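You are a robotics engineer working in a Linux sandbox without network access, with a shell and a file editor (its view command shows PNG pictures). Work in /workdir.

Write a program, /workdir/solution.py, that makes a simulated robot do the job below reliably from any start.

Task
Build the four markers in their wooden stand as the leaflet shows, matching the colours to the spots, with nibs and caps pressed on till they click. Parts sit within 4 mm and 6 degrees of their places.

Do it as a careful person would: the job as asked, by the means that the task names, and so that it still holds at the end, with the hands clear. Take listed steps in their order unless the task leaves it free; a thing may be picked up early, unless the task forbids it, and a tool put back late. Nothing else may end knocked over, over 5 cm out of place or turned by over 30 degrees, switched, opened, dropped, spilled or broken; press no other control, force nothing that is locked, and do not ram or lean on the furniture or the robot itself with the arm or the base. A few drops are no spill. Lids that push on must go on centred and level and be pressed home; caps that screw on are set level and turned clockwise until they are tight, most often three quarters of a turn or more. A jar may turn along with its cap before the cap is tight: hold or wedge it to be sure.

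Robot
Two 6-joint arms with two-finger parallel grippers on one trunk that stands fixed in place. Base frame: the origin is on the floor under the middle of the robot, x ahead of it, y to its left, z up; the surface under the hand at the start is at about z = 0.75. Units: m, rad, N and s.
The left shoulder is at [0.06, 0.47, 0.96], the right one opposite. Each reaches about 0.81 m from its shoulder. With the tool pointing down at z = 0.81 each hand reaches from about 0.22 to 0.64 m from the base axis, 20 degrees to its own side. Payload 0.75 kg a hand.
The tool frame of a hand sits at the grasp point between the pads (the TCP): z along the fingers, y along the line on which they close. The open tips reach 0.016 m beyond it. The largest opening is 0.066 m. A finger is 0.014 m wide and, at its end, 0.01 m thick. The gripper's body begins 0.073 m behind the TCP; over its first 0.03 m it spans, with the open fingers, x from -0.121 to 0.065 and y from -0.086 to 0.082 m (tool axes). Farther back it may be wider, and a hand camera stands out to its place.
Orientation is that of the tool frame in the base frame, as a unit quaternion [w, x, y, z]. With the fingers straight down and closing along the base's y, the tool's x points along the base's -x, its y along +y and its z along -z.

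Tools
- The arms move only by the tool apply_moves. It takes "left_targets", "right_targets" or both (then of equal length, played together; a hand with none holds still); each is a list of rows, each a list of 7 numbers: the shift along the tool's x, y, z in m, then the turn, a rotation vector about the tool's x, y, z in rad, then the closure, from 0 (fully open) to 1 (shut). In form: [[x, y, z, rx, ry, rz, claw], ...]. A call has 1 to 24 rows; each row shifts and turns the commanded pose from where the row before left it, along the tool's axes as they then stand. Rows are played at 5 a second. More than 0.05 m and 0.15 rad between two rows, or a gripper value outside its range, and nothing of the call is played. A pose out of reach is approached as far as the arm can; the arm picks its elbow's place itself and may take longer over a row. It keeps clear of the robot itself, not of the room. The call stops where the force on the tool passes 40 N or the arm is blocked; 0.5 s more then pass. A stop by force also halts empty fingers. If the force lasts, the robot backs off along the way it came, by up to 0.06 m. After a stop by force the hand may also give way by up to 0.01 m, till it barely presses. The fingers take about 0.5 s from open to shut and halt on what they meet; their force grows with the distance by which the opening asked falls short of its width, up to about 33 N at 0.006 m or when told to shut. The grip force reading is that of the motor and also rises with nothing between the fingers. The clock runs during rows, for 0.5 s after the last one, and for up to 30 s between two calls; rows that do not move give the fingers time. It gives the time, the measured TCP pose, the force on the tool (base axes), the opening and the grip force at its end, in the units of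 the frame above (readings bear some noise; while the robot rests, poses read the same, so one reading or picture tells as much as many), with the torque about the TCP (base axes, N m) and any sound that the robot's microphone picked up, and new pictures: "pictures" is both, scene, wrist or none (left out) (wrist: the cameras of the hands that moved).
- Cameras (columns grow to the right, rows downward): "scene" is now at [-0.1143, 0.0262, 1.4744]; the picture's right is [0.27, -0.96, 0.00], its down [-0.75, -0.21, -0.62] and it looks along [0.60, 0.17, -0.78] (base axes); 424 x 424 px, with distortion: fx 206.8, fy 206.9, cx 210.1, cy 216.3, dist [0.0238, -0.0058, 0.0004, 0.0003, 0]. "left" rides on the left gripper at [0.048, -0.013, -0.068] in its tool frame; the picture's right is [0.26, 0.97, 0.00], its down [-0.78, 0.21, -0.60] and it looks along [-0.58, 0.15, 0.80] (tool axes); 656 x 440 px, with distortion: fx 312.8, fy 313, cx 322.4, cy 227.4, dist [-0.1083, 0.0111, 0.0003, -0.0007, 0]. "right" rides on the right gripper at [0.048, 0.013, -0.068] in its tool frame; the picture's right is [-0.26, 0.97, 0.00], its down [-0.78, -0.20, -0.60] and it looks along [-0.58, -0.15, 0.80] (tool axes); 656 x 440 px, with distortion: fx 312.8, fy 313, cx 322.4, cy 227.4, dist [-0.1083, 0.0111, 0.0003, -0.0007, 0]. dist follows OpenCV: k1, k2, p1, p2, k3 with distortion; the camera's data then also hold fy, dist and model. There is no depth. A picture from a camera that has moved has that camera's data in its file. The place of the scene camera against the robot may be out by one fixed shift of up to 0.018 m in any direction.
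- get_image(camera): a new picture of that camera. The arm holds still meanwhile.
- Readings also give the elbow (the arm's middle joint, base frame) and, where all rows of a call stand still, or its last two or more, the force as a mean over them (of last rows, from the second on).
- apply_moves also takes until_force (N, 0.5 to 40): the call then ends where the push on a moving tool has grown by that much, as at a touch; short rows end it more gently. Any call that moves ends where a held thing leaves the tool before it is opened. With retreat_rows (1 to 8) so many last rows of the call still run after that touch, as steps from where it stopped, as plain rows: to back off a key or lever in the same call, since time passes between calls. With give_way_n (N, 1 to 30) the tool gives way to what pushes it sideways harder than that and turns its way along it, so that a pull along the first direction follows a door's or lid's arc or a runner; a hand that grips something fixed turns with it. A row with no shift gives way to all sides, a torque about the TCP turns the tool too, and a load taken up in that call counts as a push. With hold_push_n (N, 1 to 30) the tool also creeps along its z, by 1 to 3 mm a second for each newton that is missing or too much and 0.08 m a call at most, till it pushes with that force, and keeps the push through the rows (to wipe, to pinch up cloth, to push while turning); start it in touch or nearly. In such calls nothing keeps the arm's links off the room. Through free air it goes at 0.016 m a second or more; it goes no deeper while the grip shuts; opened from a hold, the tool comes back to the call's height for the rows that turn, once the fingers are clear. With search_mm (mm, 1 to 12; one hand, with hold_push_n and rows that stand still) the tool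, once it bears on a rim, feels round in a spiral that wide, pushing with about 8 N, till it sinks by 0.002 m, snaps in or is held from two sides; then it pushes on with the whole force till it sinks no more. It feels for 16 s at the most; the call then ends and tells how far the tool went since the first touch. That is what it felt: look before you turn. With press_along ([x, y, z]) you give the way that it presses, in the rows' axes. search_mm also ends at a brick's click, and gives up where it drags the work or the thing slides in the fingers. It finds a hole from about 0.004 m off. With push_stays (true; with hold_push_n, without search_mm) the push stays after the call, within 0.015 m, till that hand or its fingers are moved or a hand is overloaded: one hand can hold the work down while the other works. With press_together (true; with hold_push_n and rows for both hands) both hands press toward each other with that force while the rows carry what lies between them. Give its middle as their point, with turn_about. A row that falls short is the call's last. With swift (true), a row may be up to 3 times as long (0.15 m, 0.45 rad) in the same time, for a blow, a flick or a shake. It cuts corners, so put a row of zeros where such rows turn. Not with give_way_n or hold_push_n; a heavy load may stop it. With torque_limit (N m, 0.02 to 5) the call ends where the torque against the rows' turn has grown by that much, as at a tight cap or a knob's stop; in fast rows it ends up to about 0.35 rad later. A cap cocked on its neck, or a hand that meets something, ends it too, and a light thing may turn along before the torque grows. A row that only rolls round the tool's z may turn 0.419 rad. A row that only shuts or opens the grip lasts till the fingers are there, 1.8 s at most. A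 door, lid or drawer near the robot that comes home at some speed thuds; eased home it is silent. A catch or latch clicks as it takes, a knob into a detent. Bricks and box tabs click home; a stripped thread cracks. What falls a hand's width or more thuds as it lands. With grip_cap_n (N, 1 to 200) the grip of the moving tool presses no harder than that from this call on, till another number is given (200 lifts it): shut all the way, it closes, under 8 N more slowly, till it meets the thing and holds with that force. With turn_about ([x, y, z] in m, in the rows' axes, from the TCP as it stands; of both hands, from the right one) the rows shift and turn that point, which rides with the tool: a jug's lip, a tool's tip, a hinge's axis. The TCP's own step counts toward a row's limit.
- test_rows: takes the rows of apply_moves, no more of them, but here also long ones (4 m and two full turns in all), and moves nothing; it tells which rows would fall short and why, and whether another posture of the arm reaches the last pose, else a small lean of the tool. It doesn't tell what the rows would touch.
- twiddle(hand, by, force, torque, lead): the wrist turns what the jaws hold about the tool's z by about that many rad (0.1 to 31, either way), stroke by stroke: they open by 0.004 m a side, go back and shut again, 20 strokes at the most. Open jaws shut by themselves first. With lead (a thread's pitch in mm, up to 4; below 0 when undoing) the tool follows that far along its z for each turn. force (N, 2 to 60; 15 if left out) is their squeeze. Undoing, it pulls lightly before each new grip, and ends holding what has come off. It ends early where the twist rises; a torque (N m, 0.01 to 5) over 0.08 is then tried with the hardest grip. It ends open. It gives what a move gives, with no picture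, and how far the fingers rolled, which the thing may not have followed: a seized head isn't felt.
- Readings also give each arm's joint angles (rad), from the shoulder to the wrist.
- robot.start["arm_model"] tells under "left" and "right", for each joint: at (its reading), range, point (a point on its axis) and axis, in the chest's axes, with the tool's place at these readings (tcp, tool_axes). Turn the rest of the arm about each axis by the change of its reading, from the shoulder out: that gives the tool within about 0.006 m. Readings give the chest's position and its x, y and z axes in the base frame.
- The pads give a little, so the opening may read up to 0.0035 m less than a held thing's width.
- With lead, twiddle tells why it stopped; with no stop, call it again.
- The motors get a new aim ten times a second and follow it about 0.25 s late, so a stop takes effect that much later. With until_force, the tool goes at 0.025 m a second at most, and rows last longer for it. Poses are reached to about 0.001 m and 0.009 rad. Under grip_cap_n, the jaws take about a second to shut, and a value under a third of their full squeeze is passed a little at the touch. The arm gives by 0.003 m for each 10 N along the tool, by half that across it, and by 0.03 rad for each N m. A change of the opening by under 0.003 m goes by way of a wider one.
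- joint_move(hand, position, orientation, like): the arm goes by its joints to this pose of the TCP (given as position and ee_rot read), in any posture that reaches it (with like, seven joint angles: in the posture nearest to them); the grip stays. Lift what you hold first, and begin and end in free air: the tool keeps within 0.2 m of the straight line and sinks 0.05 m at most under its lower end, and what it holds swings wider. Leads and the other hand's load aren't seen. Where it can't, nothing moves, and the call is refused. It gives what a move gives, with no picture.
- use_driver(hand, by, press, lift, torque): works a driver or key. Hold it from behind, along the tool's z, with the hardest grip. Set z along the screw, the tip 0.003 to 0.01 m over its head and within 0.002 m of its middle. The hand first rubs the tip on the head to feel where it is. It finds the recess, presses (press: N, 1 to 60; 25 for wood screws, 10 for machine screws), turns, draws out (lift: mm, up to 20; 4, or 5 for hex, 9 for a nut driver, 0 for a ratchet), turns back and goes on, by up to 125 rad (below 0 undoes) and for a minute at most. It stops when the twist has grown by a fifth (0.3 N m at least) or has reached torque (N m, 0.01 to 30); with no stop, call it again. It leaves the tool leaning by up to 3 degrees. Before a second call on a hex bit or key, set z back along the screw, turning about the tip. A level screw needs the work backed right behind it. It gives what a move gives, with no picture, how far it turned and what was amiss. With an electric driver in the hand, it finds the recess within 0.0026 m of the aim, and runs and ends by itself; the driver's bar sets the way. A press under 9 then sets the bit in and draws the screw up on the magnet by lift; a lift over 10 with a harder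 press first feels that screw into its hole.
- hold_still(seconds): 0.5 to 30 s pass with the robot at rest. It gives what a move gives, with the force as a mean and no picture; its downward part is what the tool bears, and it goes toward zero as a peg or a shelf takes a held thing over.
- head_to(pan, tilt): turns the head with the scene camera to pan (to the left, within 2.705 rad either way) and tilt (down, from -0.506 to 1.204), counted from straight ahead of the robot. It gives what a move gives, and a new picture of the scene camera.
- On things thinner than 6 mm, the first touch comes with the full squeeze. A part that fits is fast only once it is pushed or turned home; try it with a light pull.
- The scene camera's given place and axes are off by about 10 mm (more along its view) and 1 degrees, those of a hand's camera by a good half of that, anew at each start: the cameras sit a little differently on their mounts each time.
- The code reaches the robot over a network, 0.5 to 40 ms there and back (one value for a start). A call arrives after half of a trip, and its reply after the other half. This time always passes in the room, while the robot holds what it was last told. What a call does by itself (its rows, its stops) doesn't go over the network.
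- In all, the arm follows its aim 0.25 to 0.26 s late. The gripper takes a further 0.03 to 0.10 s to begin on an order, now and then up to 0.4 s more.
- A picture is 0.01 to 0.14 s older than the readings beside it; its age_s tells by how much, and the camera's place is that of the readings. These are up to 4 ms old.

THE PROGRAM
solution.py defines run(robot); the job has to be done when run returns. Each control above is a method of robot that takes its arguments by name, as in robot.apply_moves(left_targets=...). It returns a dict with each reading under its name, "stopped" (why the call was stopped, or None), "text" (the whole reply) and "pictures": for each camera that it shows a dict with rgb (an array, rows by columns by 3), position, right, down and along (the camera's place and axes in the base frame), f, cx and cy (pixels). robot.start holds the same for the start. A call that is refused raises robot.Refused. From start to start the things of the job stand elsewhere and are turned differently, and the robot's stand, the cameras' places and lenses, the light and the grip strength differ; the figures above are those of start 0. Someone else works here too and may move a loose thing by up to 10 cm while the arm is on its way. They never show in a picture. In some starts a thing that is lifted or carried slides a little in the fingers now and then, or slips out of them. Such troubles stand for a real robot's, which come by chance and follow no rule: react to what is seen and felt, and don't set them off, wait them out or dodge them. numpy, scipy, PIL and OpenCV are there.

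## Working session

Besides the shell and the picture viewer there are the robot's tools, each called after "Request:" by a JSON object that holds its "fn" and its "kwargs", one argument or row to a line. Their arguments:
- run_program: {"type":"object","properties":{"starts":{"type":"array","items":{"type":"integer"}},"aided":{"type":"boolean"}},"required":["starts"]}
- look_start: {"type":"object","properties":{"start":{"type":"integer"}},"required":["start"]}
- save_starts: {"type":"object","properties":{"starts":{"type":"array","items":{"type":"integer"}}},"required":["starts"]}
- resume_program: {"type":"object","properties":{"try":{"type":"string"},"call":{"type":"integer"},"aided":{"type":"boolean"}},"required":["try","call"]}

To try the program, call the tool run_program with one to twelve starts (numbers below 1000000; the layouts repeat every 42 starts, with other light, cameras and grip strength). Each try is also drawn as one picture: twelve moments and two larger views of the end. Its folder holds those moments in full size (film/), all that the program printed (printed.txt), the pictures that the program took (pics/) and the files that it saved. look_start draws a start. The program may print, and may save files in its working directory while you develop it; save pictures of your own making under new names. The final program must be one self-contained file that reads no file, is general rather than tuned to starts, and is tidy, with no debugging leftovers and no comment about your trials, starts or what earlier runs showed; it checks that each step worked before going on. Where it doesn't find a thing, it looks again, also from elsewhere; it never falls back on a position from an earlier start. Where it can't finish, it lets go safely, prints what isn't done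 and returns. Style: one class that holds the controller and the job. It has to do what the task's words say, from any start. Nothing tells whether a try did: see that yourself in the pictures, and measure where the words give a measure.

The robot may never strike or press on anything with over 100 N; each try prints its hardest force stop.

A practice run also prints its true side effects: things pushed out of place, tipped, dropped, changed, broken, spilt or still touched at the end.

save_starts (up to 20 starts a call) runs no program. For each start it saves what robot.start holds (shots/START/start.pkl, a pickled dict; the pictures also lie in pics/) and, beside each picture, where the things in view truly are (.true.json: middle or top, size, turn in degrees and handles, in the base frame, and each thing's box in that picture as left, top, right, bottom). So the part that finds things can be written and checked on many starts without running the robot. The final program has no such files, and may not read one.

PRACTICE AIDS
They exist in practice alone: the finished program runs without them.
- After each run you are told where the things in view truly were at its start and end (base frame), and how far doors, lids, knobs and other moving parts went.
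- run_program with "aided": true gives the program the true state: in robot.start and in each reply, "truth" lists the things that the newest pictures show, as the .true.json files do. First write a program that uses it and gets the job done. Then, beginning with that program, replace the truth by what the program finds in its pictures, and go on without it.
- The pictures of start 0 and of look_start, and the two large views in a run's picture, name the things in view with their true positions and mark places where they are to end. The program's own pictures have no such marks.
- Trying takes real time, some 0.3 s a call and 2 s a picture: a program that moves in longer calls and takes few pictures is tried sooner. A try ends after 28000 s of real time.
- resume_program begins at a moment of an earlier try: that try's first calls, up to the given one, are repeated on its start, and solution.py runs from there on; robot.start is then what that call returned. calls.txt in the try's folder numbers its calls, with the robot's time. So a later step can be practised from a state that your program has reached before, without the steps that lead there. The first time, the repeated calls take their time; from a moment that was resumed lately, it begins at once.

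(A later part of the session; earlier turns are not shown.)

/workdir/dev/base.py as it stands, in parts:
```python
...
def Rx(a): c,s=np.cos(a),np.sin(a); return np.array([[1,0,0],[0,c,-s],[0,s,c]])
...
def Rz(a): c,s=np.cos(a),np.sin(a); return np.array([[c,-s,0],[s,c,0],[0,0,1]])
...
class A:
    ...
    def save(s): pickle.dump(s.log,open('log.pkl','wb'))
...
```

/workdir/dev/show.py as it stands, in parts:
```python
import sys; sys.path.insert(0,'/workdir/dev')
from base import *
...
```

View /tmp/m1.png

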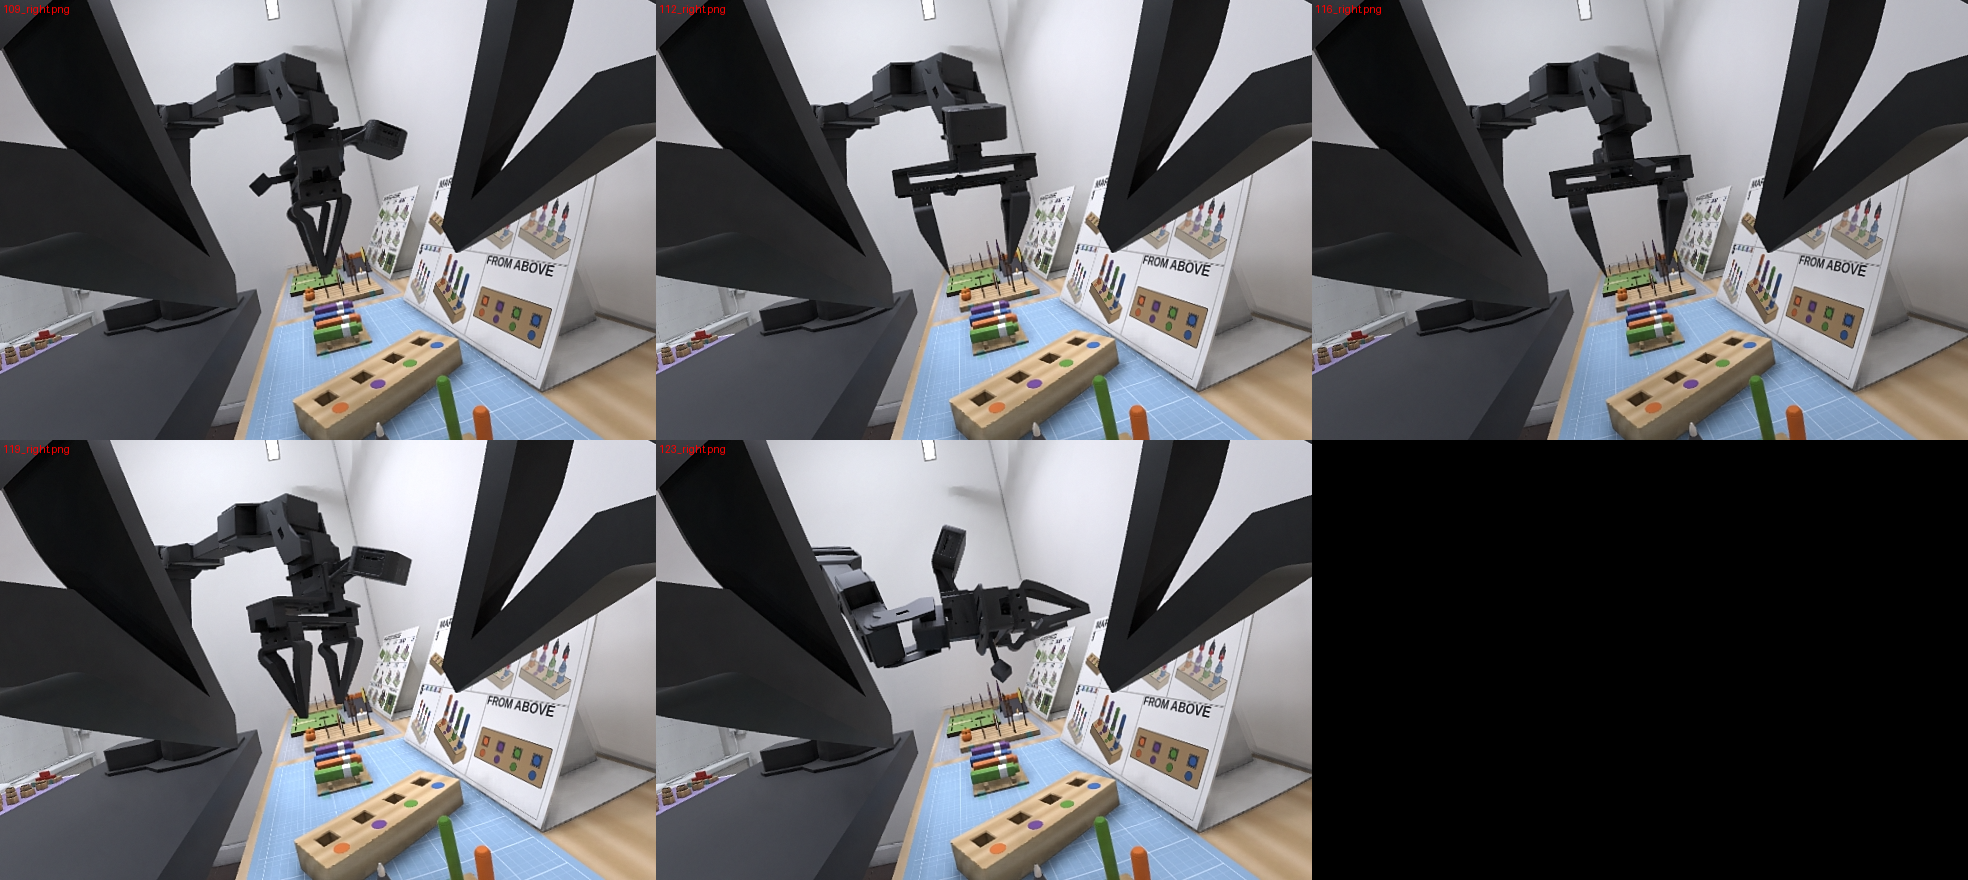

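```bash
cd /workdir; ls runs/009_start9/pics/*.png | xargs -n1 basename | tr '\n' ' '; python3 - <<'E'
from PIL import Image
import glob
F=sorted(glob.glob('/workdir/runs/009_start9/pics/*.png'))[3:]
W=Image.new('RGB',(328*6,220*5))
for i,f in enumerate(F[:29]): W.paste(Image.open(f).resize((328,220),Image.LANCZOS),((i%6)*328,(i//6)*220))
W.save('/tmp/m1.png')
E
```

```text
000_left.png 000_right.png 000_scene.png 004_left.png 008_left.png 011_left.png 015_left.png 018_left.png 022_left.png 025_left.png 029_left.png 033_left.png 036_left.png 040_left.png 043_left.png 047_left.png 050_left.png 054_left.png 057_left.png 061_left.png 066_right.png 069_right.png 072_right.png 076_right.png 079_right.png 083_right.png 086_right.png 090_right.png 093_right.png 097_right.png 100_right.png 104_right.png 109_right.png 112_right.png 116_right.png 119_right.png 123_right.png 
```

View /tmp/m1.png

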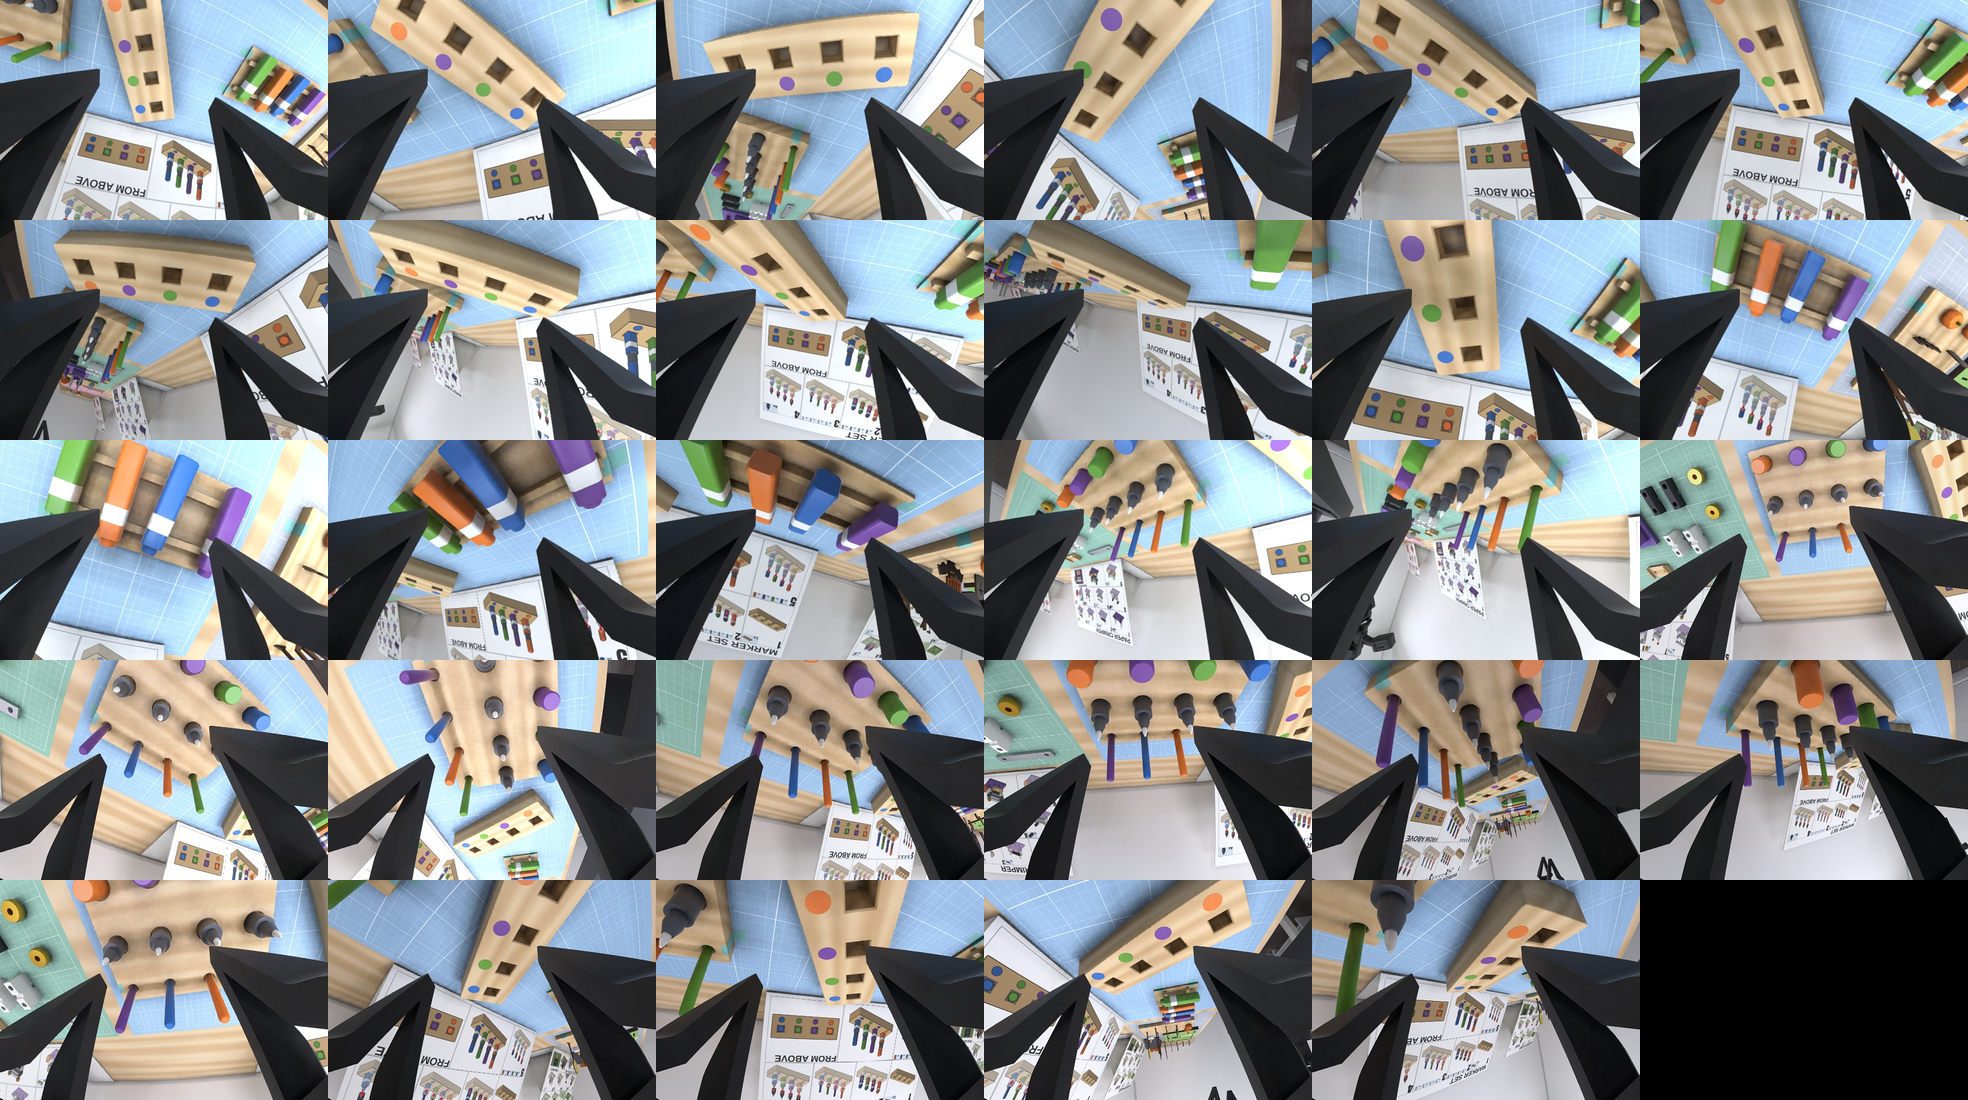

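```bash
cd /workdir; cat > crop.py <<'E'
import sys
from PIL import Image, ImageDraw
# crop.py out cols scale file:x0,y0,x1,y1 ...
out,cols,sc=sys.argv[1],int(sys.argv[2]),float(sys.argv[3]); ims=[]
for a in sys.argv[4:]:
    f,b=a.split(':'); b=[int(x) for x in b.split(',')]
    im=Image.open(f).convert('RGB').crop(b); im=im.resize((int(im.width*sc),int(im.height*sc)),Image.BICUBIC); ims.append(im)
w=max(i.width for i in ims);h=max(i.height for i in ims)
W=Image.new('RGB',(w*cols,h*((len(ims)+cols-1)//cols)))
for i,im in enumerate(ims): W.paste(im,((i%cols)*w,(i//cols)*h))
W.save(out)
E
P=runs/009_start9/pics; python3 crop.py /tmp/m1.png 3 3 $P/104_right.png:20,0,220,200 $P/011_left.png:200,20,400,220 $P/047_left.png:220,20,420,220 $P/050_left.png:220,20,420,220 $P/086_right.png:120,0,320,200 $P/040_left.png:220,0,420,200
```

```text
(no output)
```

View /tmp/m1.png

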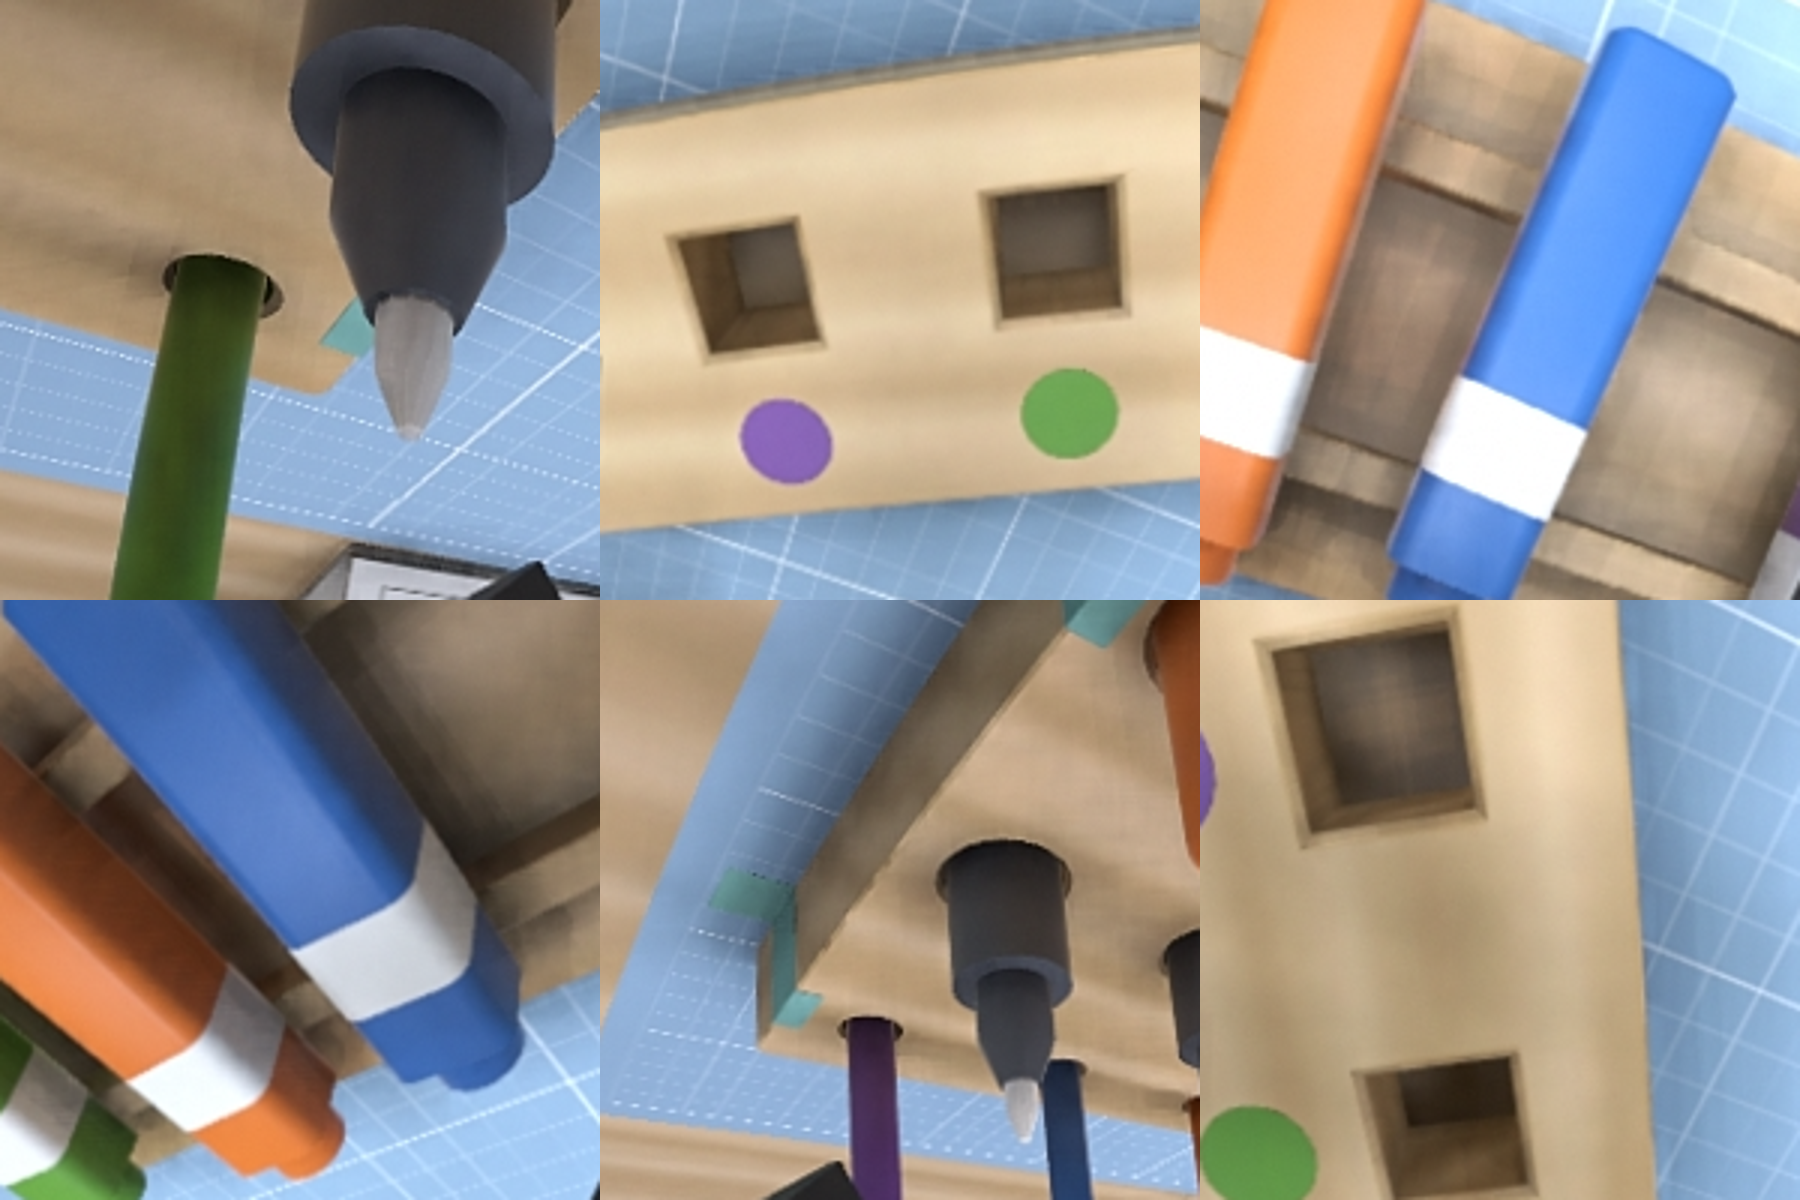

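```bash
cd /workdir; cat > dev/vis.py <<'E'
import numpy as np, cv2
from types import SimpleNamespace as NS
from scipy.spatial.transform import Rotation as Rot
from scipy.ndimage import map_coordinates
def rv2R(v): return Rot.from_rotvec(v).as_matrix()
def R2rv(R): return Rot.from_matrix(R).as_rotvec()
def pose(R=None,p=(0,0,0)):
    T=np.eye(4); T[:3,3]=p
    if R is not None: T[:3,:3]=R
    return T
inv=np.linalg.inv
def app(T,P): return np.asarray(P)@T[:3,:3].T+T[:3,3]
def nudge(T,d): return pose(rv2R(d[3:])@T[:3,:3],T[:3,3]+d[:3])
def gap(A,B): return np.r_[A[:3,3]-B[:3,3],R2rv(A[:3,:3]@B[:3,:3].T)]
ORANGE,PURPLE,GREEN,BLUE,WOOD,DARK,WHITE,OWN=range(8)
def loft(rings,at=(0,0),step=3.0,counts=None):
    """rings (mm): z, half x, half y, corner radius, colour of the face up to the next ring"""
    th=np.arange(32)*np.pi/16; u=np.c_[np.cos(th),np.sin(th)]
    z=[r[0] for r in rings]; H=[(a-c)*abs(u[:,0])+(b-c)*abs(u[:,1])+c for _,a,b,c,_ in rings]
    V=[]
    for h,zz in zip(H,z):
        u2,h2=np.roll(u,-1,0),np.roll(h,-1); s=np.sin(np.pi/16)
        V.append(np.c_[(h*u2[:,1]-h2*u[:,1])/s+at[0],(h2*u[:,0]-h*u2[:,0])/s+at[1],np.full(32,zz)])
    N=[np.tile([0,0,-1.],(32,1))]; col=[rings[0][4]]; solids=[]
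    for k in range(len(rings)-1):
        n=np.c_[u*(z[k+1]-z[k]),H[k]-H[k+1]]; n/=np.linalg.norm(n,axis=1)[:,None]+1e-12; N.append(n); col.append(rings[k][4])
        if z[k+1]-z[k]>2:
            d=np.sum(n*V[k],1)[::2]
            solids.append(np.vstack([np.c_[n[::2],d*1e-3],[0,0,1,z[k+1]*1e-3],[0,0,-1,-z[k]*1e-3]]))
    N.append(np.tile([0,0,1.],(32,1))); col.append(rings[-1][4]); rows=[]
    def add(a,b,n1,n2,c1,c2,tag):
        L=np.linalg.norm(b-a)
        if L<1e-6: return
        m=int(np.ceil(L/step)) if counts is None else counts.setdefault(tag,int(np.ceil(L/step)))
        for f in (np.arange(m)+.5)/m: rows.append([*(a+f*(b-a))*1e-3,*(b-a)/L,*n1,*n2,c1,c2,L/m*1e-3])
    for k in range(len(rings)):
        for j in range(32):
            add(V[k][j-1],V[k][j],N[k][j],N[k+1][j],col[k],col[k+1],(k,j,0))
            if k+1<len(rings) and z[k+1]-z[k]>1.5: add(V[k+1][j],V[k][j],N[k+1][j],N[k+1][(j+1)%32],col[k+1],col[k+1],(k,j,1))
    return NS(E=np.array(rows),solids=solids)
def join(*S): return NS(E=np.vstack([s.E for s in S]),solids=sum([s.solids for s in S],[]))
def disc(x,y,z,r,c):
    th=np.arange(24)*np.pi/12; o=np.ones(24)
    return NS(E=np.c_[(x+r*np.cos(th))*1e-3,(y+r*np.sin(th))*1e-3,o*z*1e-3,-np.sin(th),np.cos(th),0*o,0*o,0*o,o,0*o,0*o,o,o*WOOD,o*c,o*r*np.pi/12e3],solids=[])
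def rnd(z,r,c): return (z,r,r,r,c)
def make_view(pic,T=None):
    rgb=pic['rgb']
    v=NS(rgb=rgb,K=np.array([pic['f'],pic['fy'],pic['cx'],pic['cy']]),dist=np.array(pic['dist'],float))
    v.T=pose(np.c_[pic['right'],pic['down'],pic['along']],pic['position']) if T is None else T
    v.T[:3,:3]=Rot.from_matrix(v.T[:3,:3]).as_matrix()
    v.img=cv2.GaussianBlur(rgb.astype(np.float32)/255,(0,0),0.6)
    v.cls=classes(v.img)
    return v
def classes(img):
    h,s,val=cv2.split(cv2.cvtColor(img,cv2.COLOR_RGB2HSV))
    ramp=lambda x,a,b:np.clip((x-a)/(b-a),0,1)
    hue=lambda c,w:ramp(abs((h-c+180)%360-180),w+8,w)
    lit=ramp(val,.08,.16)
    return np.dstack([hue(19,10)*ramp(s,.48,.58)*lit,hue(275,22)*ramp(s,.2,.32)*lit,hue(98,22)*ramp(s,.3,.42)*lit,hue(216,14)*ramp(s,.45,.56)*lit,
      hue(38,18)*ramp(s,.08,.16)*ramp(s,.65,.55)*ramp(val,.15,.25),ramp(val,.6,.42)*ramp(s*val,.16,.1),ramp(s,.25,.15)*ramp(val,.35,.5)]).astype(np.float32)
def project(v,Pc):
    z=np.maximum(Pc[...,2],1e-3); x,y=Pc[...,0]/z,Pc[...,1]/z; r2=np.minimum(x*x+y*y,3.5); k1,k2,p1,p2,k3=v.dist
    g=1+r2*(k1+r2*(k2+r2*k3))
    return np.stack([v.K[0]*(x*g+2*p1*x*y+p2*(r2+2*x*x))+v.K[2],v.K[1]*(y*g+p1*(r2+2*y*y)+2*p2*x*y)+v.K[3]],-1)
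def rays(v,uv):
    K=np.array([[v.K[0],0,v.K[2]],[0,v.K[1],v.K[3]],[0,0,1]])
    x=cv2.undistortPointsIter(np.array(uv,float).reshape(-1,1,2),K,v.dist,None,None,(3,30,1e-9)).reshape(-1,2)
    return np.c_[x,np.ones(len(x))]@v.T[:3,:3].T
def on_plane(v,uv,z):
    d=rays(v,uv); return v.T[:3,3]+d*((z-v.T[2,3])/d[:,2])[:,None]
def hidden(eye,P,bodies):
    out=np.zeros(len(P),bool)
    for b in bodies:
        Ti=inv(b.T); e=app(Ti,eye); D=app(Ti,P)-e
        for S in b.shape.solids:
            num=S[:,3]-getattr(b,'shrink',4e-4)-S[:,:3]@e; den=D@S[:,:3].T; den[den==0]=1e-12; t=num/den
            t0=np.where(den<0,t,0).max(1); t1=np.where(den>0,t,1).min(1)
            out|=np.maximum(t0,0)<np.minimum(t1,1)
    return out
def outline(v,b,occ):
    """indices, 'inner' colour and sign of the edges of b that v sees"""
    E=b.shape.E; eye=app(inv(b.T),v.T[:3,3]); d=eye-E[:,:3]; d/=np.linalg.norm(d,axis=1)[:,None]
    f1,f2=np.sum(d*E[:,6:9],1),np.sum(d*E[:,9:12],1)
    sil=(f1>0)!=(f2>0); crease=(f1>0.1)&(f2>0.1)&((E[:,12]!=E[:,13])|(np.sum(E[:,6:9]*E[:,9:12],1)<0.5))
    i=np.flatnonzero(sil|crease); E=E[i]
    P=app(b.T,E[:,:3]); Ti=inv(v.T); Pc=app(Ti,P); uv=project(v,Pc)
    t=(project(v,app(Ti@b.T,E[:,:3]+1e-4*E[:,3:6]))-uv)*1e4; L=np.linalg.norm(t,axis=1)+1e-9
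    n=np.c_[t[:,1],-t[:,0]]/L[:,None]
    H,W=v.rgb.shape[:2]
    ok=(Pc[:,2]>0.015)&(uv[:,0]>4)&(uv[:,0]<W-5)&(uv[:,1]>4)&(uv[:,1]<H-5)&(np.hypot(Pc[:,0],Pc[:,1])<1.8*Pc[:,2])
    ok[ok]=~hidden(v.T[:3,3],P[ok],occ)
    second=np.where(sil[i],f2[i]>0,(E[:,13]<WOOD)|(E[:,13]==OWN)|(E[:,12]==WHITE))
    c=np.where(second,E[:,13],E[:,12]).astype(int); c[c==OWN]=getattr(b,'colour',0)
    c[~sil[i]&(E[:,12]==E[:,13])]=-1
    n*=np.where(second,-1,1)[:,None]
    return NS(i=i[ok],P=E[ok,:3],uv=uv[ok],n=n[ok],c=c[ok],px=(L*E[:,14])[ok])
def sample(img,xy): return cv2.remap(img,xy[...,0].astype(np.float32),xy[...,1].astype(np.float32),cv2.INTER_LINEAR,borderMode=cv2.BORDER_REPLICATE)
def measure(v,o,reach):
    s=np.arange(-reach-3,reach+3.01,0.5); t=o.n[:,::-1]*[1,-1]
    xy=o.uv[:,None]+s[None,:,None]*o.n[:,None]
    prof=sum(sample(v.img,xy+k*t[:,None]) for k in(-1,0,1))/3
    g=np.linalg.norm(prof[:,2:]-prof[:,:-2],axis=2); g=np.pad(g,((0,0),(1,1)))
    m=np.zeros(g.shape,np.float32)
    for c in np.unique(o.c[o.c>=0]): m[o.c==c]=sample(v.cls[...,c],xy[o.c==c])
    a,b,c=g[:,5:-7],g[:,6:-6],g[:,7:-5]
    gate=np.where(o.c[:,None]>=0,(0.1+0.9*m[:,2:-10])*(1-0.8*m[:,10:-2]),0.5)
    score=np.where((b>=a)&(b>c),b*b/(b*b+0.04**2)*gate,0)
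    d=s[6:-6]+0.25*(a-c)/np.minimum(a-2*b+c,-1e-9)
    k=np.argsort(-score,1)[:,:4]
    o.d=np.clip(np.take_along_axis(d,k,1),-99,99); o.s=np.take_along_axis(score,k,1)
    return o
def residual(v,b,o):
    Ti=inv(v.T); P=app(b.T,o.P); Pc=app(Ti,P); uv=project(v,Pc)
    g=np.stack([np.sum((project(v,Pc+1e-5*e)-uv)*o.n,1) for e in Ti[:3,:3].T],1)*1e5
    return np.sum((uv-o.uv)*o.n,1),g,P
def soft(o,r,sig):
    e=o.d-r[:,None]; w=o.s*np.exp(-e*e/(2*sig*sig)); tot=w.sum(1)
    return (w*e).sum(1)/(tot+1e-9),tot/(tot+0.08)
def draw(v,obs,sc=2):
    im=cv2.resize(v.rgb,None,fx=sc,fy=sc,interpolation=cv2.INTER_CUBIC)
    for o in obs:
        for k,(p,n) in enumerate(zip(o.uv,o.n)):
            good=getattr(o,'w',np.ones(len(o.uv)))[k]>.5
            c=tuple(int(round(x)) for x in (p+.5)*sc-.5); cv2.circle(im,c,1,(0,255,0) if good else (255,0,0),-1)
    return im
E
cat > dev/geo.py <<'E'
import sys; sys.path.insert(0,'/workdir/dev')
from base import *; from vis import *
G0=dict(sx=110,sy=37.5,sz=36,sc=3,sb=1,pitch=50,hv=8,spv=-20,spr=8,ho=12,
 ba=10,bc=3.5,bl=80,bw0=54,bw1=68,bn=7.5,bch=1,
 cr=4.5,cch=1,nr=9.5,nh=24,n2=6.3,n2h=36,n3=3.2,n3h=44,nt=2.5,pr=9.5,pch=1.2,
 rx=85,ry=100,rz=29,rox=0,roy=0,rb=1,rc=3)
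CNT={}
def shapes(G):
    g=NS(**G); c=lambda k:CNT.setdefault(k,{})
    S={}
    S['stand']=join(loft([(0,g.sx,g.sy,g.sc,WOOD),(g.sz-g.sb,g.sx,g.sy,g.sc,WOOD),(g.sz,g.sx-g.sb,g.sy-g.sb,g.sc-g.sb,WOOD)],step=4,counts=c('st')),
      *[disc((k-1.5)*g.pitch,g.spv,g.sz+.1,g.spr,k) for k in range(4)])
    S['barrel']=loft([(0,g.ba-g.bch,g.ba-g.bch,g.bc-g.bch,OWN),(g.bch,g.ba,g.ba,g.bc,OWN),(g.bw0,g.ba,g.ba,g.bc,WHITE),(g.bw1,g.ba,g.ba,g.bc,OWN),(g.bl,g.ba,g.ba,g.bc,OWN),rnd(g.bl,g.bn,OWN),rnd(87,g.bn,OWN),rnd(88,g.bn-1,OWN)],counts=c('ba'))
    S['cartridge']=loft([rnd(0,g.cr-g.cch,OWN),rnd(g.cch,g.cr,OWN),rnd(94-g.cch,g.cr,OWN),rnd(94,g.cr-g.cch,OWN)],counts=c('ca'))
    S['nib']=loft([rnd(0,g.nr,DARK),rnd(g.nh,g.nr,DARK),rnd(g.nh,g.n2,DARK),rnd(g.n2h,g.n2,DARK),rnd(g.n3h,g.n3,DARK),rnd(g.n3h,g.nt,WHITE),rnd(49,g.nt*.9,WHITE),rnd(54,.6,WHITE)],counts=c('nb'))
    S['cap']=loft([rnd(0,g.pr,OWN),rnd(38-g.pch,g.pr,OWN),rnd(38,g.pr-g.pch,OWN)],counts=c('cp'))
    S['rack']=loft([(0,g.rx,g.ry,g.rc,WOOD),(g.rz-g.rb,g.rx,g.ry,g.rc,WOOD),(g.rz,g.rx-g.rb,g.ry-g.rb,g.rc-g.rb,WOOD)],at=(g.rox,g.roy),step=4,counts=c('rk'))
    return S
COL=dict(orange=0,purple=1,green=2,blue=3)
def bodies(T,S):
    B=[]
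    for t in T:
        n=t['name']; c=np.array(t['centre']); kind=n.split()[-1]; R=Rz(np.radians(t['yaw']))
        if kind=='barrel' and t['tilt']>45: R=R@Rx(-np.pi/2)
        B.append(NS(kind=kind,shape=S[kind],colour=COL.get(n.split()[0],0),T=pose(R,c-R[:,2]*t['size'][2]/2)))
    m=np.median([b.T[:3,3] for b in B if b.kind=='nib'],0)
    B.append(NS(kind='cap',shape=S['cap'],colour=3,T=pose(None,[m[0]-.06,m[1]+.075,.77])))
    B.append(NS(kind='rack',shape=S['rack'],colour=0,T=pose(None,[m[0],m[1],.75])))
    return B
def fingermask(v):
    m=(v.img.max(2)<0.24).astype(np.uint8); m=cv2.morphologyEx(m,cv2.MORPH_OPEN,np.ones((5,5)))
    n,l=cv2.connectedComponents(m); k=np.isin(l,[x for x in set(l[-1])|set(l[200:,0])|set(l[200:,-1]) if x]); k[:135]=0
    return cv2.dilate(k.astype(np.uint8),np.ones((9,9)))>0
def sub(o,k): return NS(**{a:b[k] for a,b in vars(o).items()})
def fitcam(v,B,sched=((25,10),(12,5),(6,2),(3,.8)),kinds=None):
    T0=v.T.copy(); fm=fingermask(v); W0=np.diag([1/.02**2]*3+[1/.08**2]*3)
    for reach,sig in sched:
        O=[]
        for b in B:
            if kinds and b.kind not in kinds: continue
            o=outline(v,b,B); o=sub(o,~fm[o.uv[:,1].astype(int),o.uv[:,0].astype(int)])
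            if len(o.i): O.append((b,measure(v,o,reach)))
        for it in range(6):
            A=W0.copy(); y=-W0@gap(v.T,T0)
            for b,o in O:
                r,g,P=residual(v,b,o); o.e,o.w=soft(o,r,sig*(1.5-it*.1)); o.r=r; J=-np.c_[g,np.cross(P-v.T[:3,3],g)]; w=o.w*np.minimum(o.px,6)/6/sig**2
                A+=J.T@(J*w[:,None]); y+=J.T@(w*o.e)
            v.T=nudge(v.T,np.linalg.solve(A,y))
    v.cov=inv(A)
    return O
E
cat > dev/t1.py <<'E'
from geo import *
from PIL import Image
S=shapes(G0); L=pickle.load(open('/workdir/runs/009_start9/log.pkl','rb')); LAY=pickle.load(open('/workdir/lay.pkl','rb'))
B=bodies(LAY[9],S); ims=[]
P=[e for e in L if e['tag']=='pic']
for k in [0,2,11,17,19,22]:
    h,pic=list(P[k]['m']['pictures'].items())[0]
    v=make_view(pic); T0=v.T.copy(); t=time.time(); O=fitcam(v,B); d=gap(v.T,T0); print(k,d[:3]*1000,np.degrees(d[3:]),time.time()-t)
    ims.append(draw(v,[o for b,o in O],1.5))
Image.fromarray(np.vstack([np.hstack(ims[i:i+2]) for i in (0,2,4)])).save('/tmp/m1.png')
E
cd dev; python3 t1.py
```

```text
0 [12.3754  5.7002 -8.1339] [-0.3495  2.09    2.6757] 0.8398115634918213
2 [ 2.5721 -3.6453 -3.0594] [-0.1689  2.9535  6.0387] 0.9635193347930908
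11 [ 7.0668  0.2229 -3.8461] [-1.8012  1.2507  6.8876] 0.5684535503387451
17 [1.9547 6.7975 7.9208] [-4.5568 -0.6245  2.9619] 0.7774207592010498
19 [ 3.1045  7.9257 16.8304] [-4.0134  0.5775  3.0719] 0.6495912075042725
22 [ 1.3362  1.7446 -1.587 ] [-0.2752 -0.1385  3.581 ] 0.9840512275695801
```

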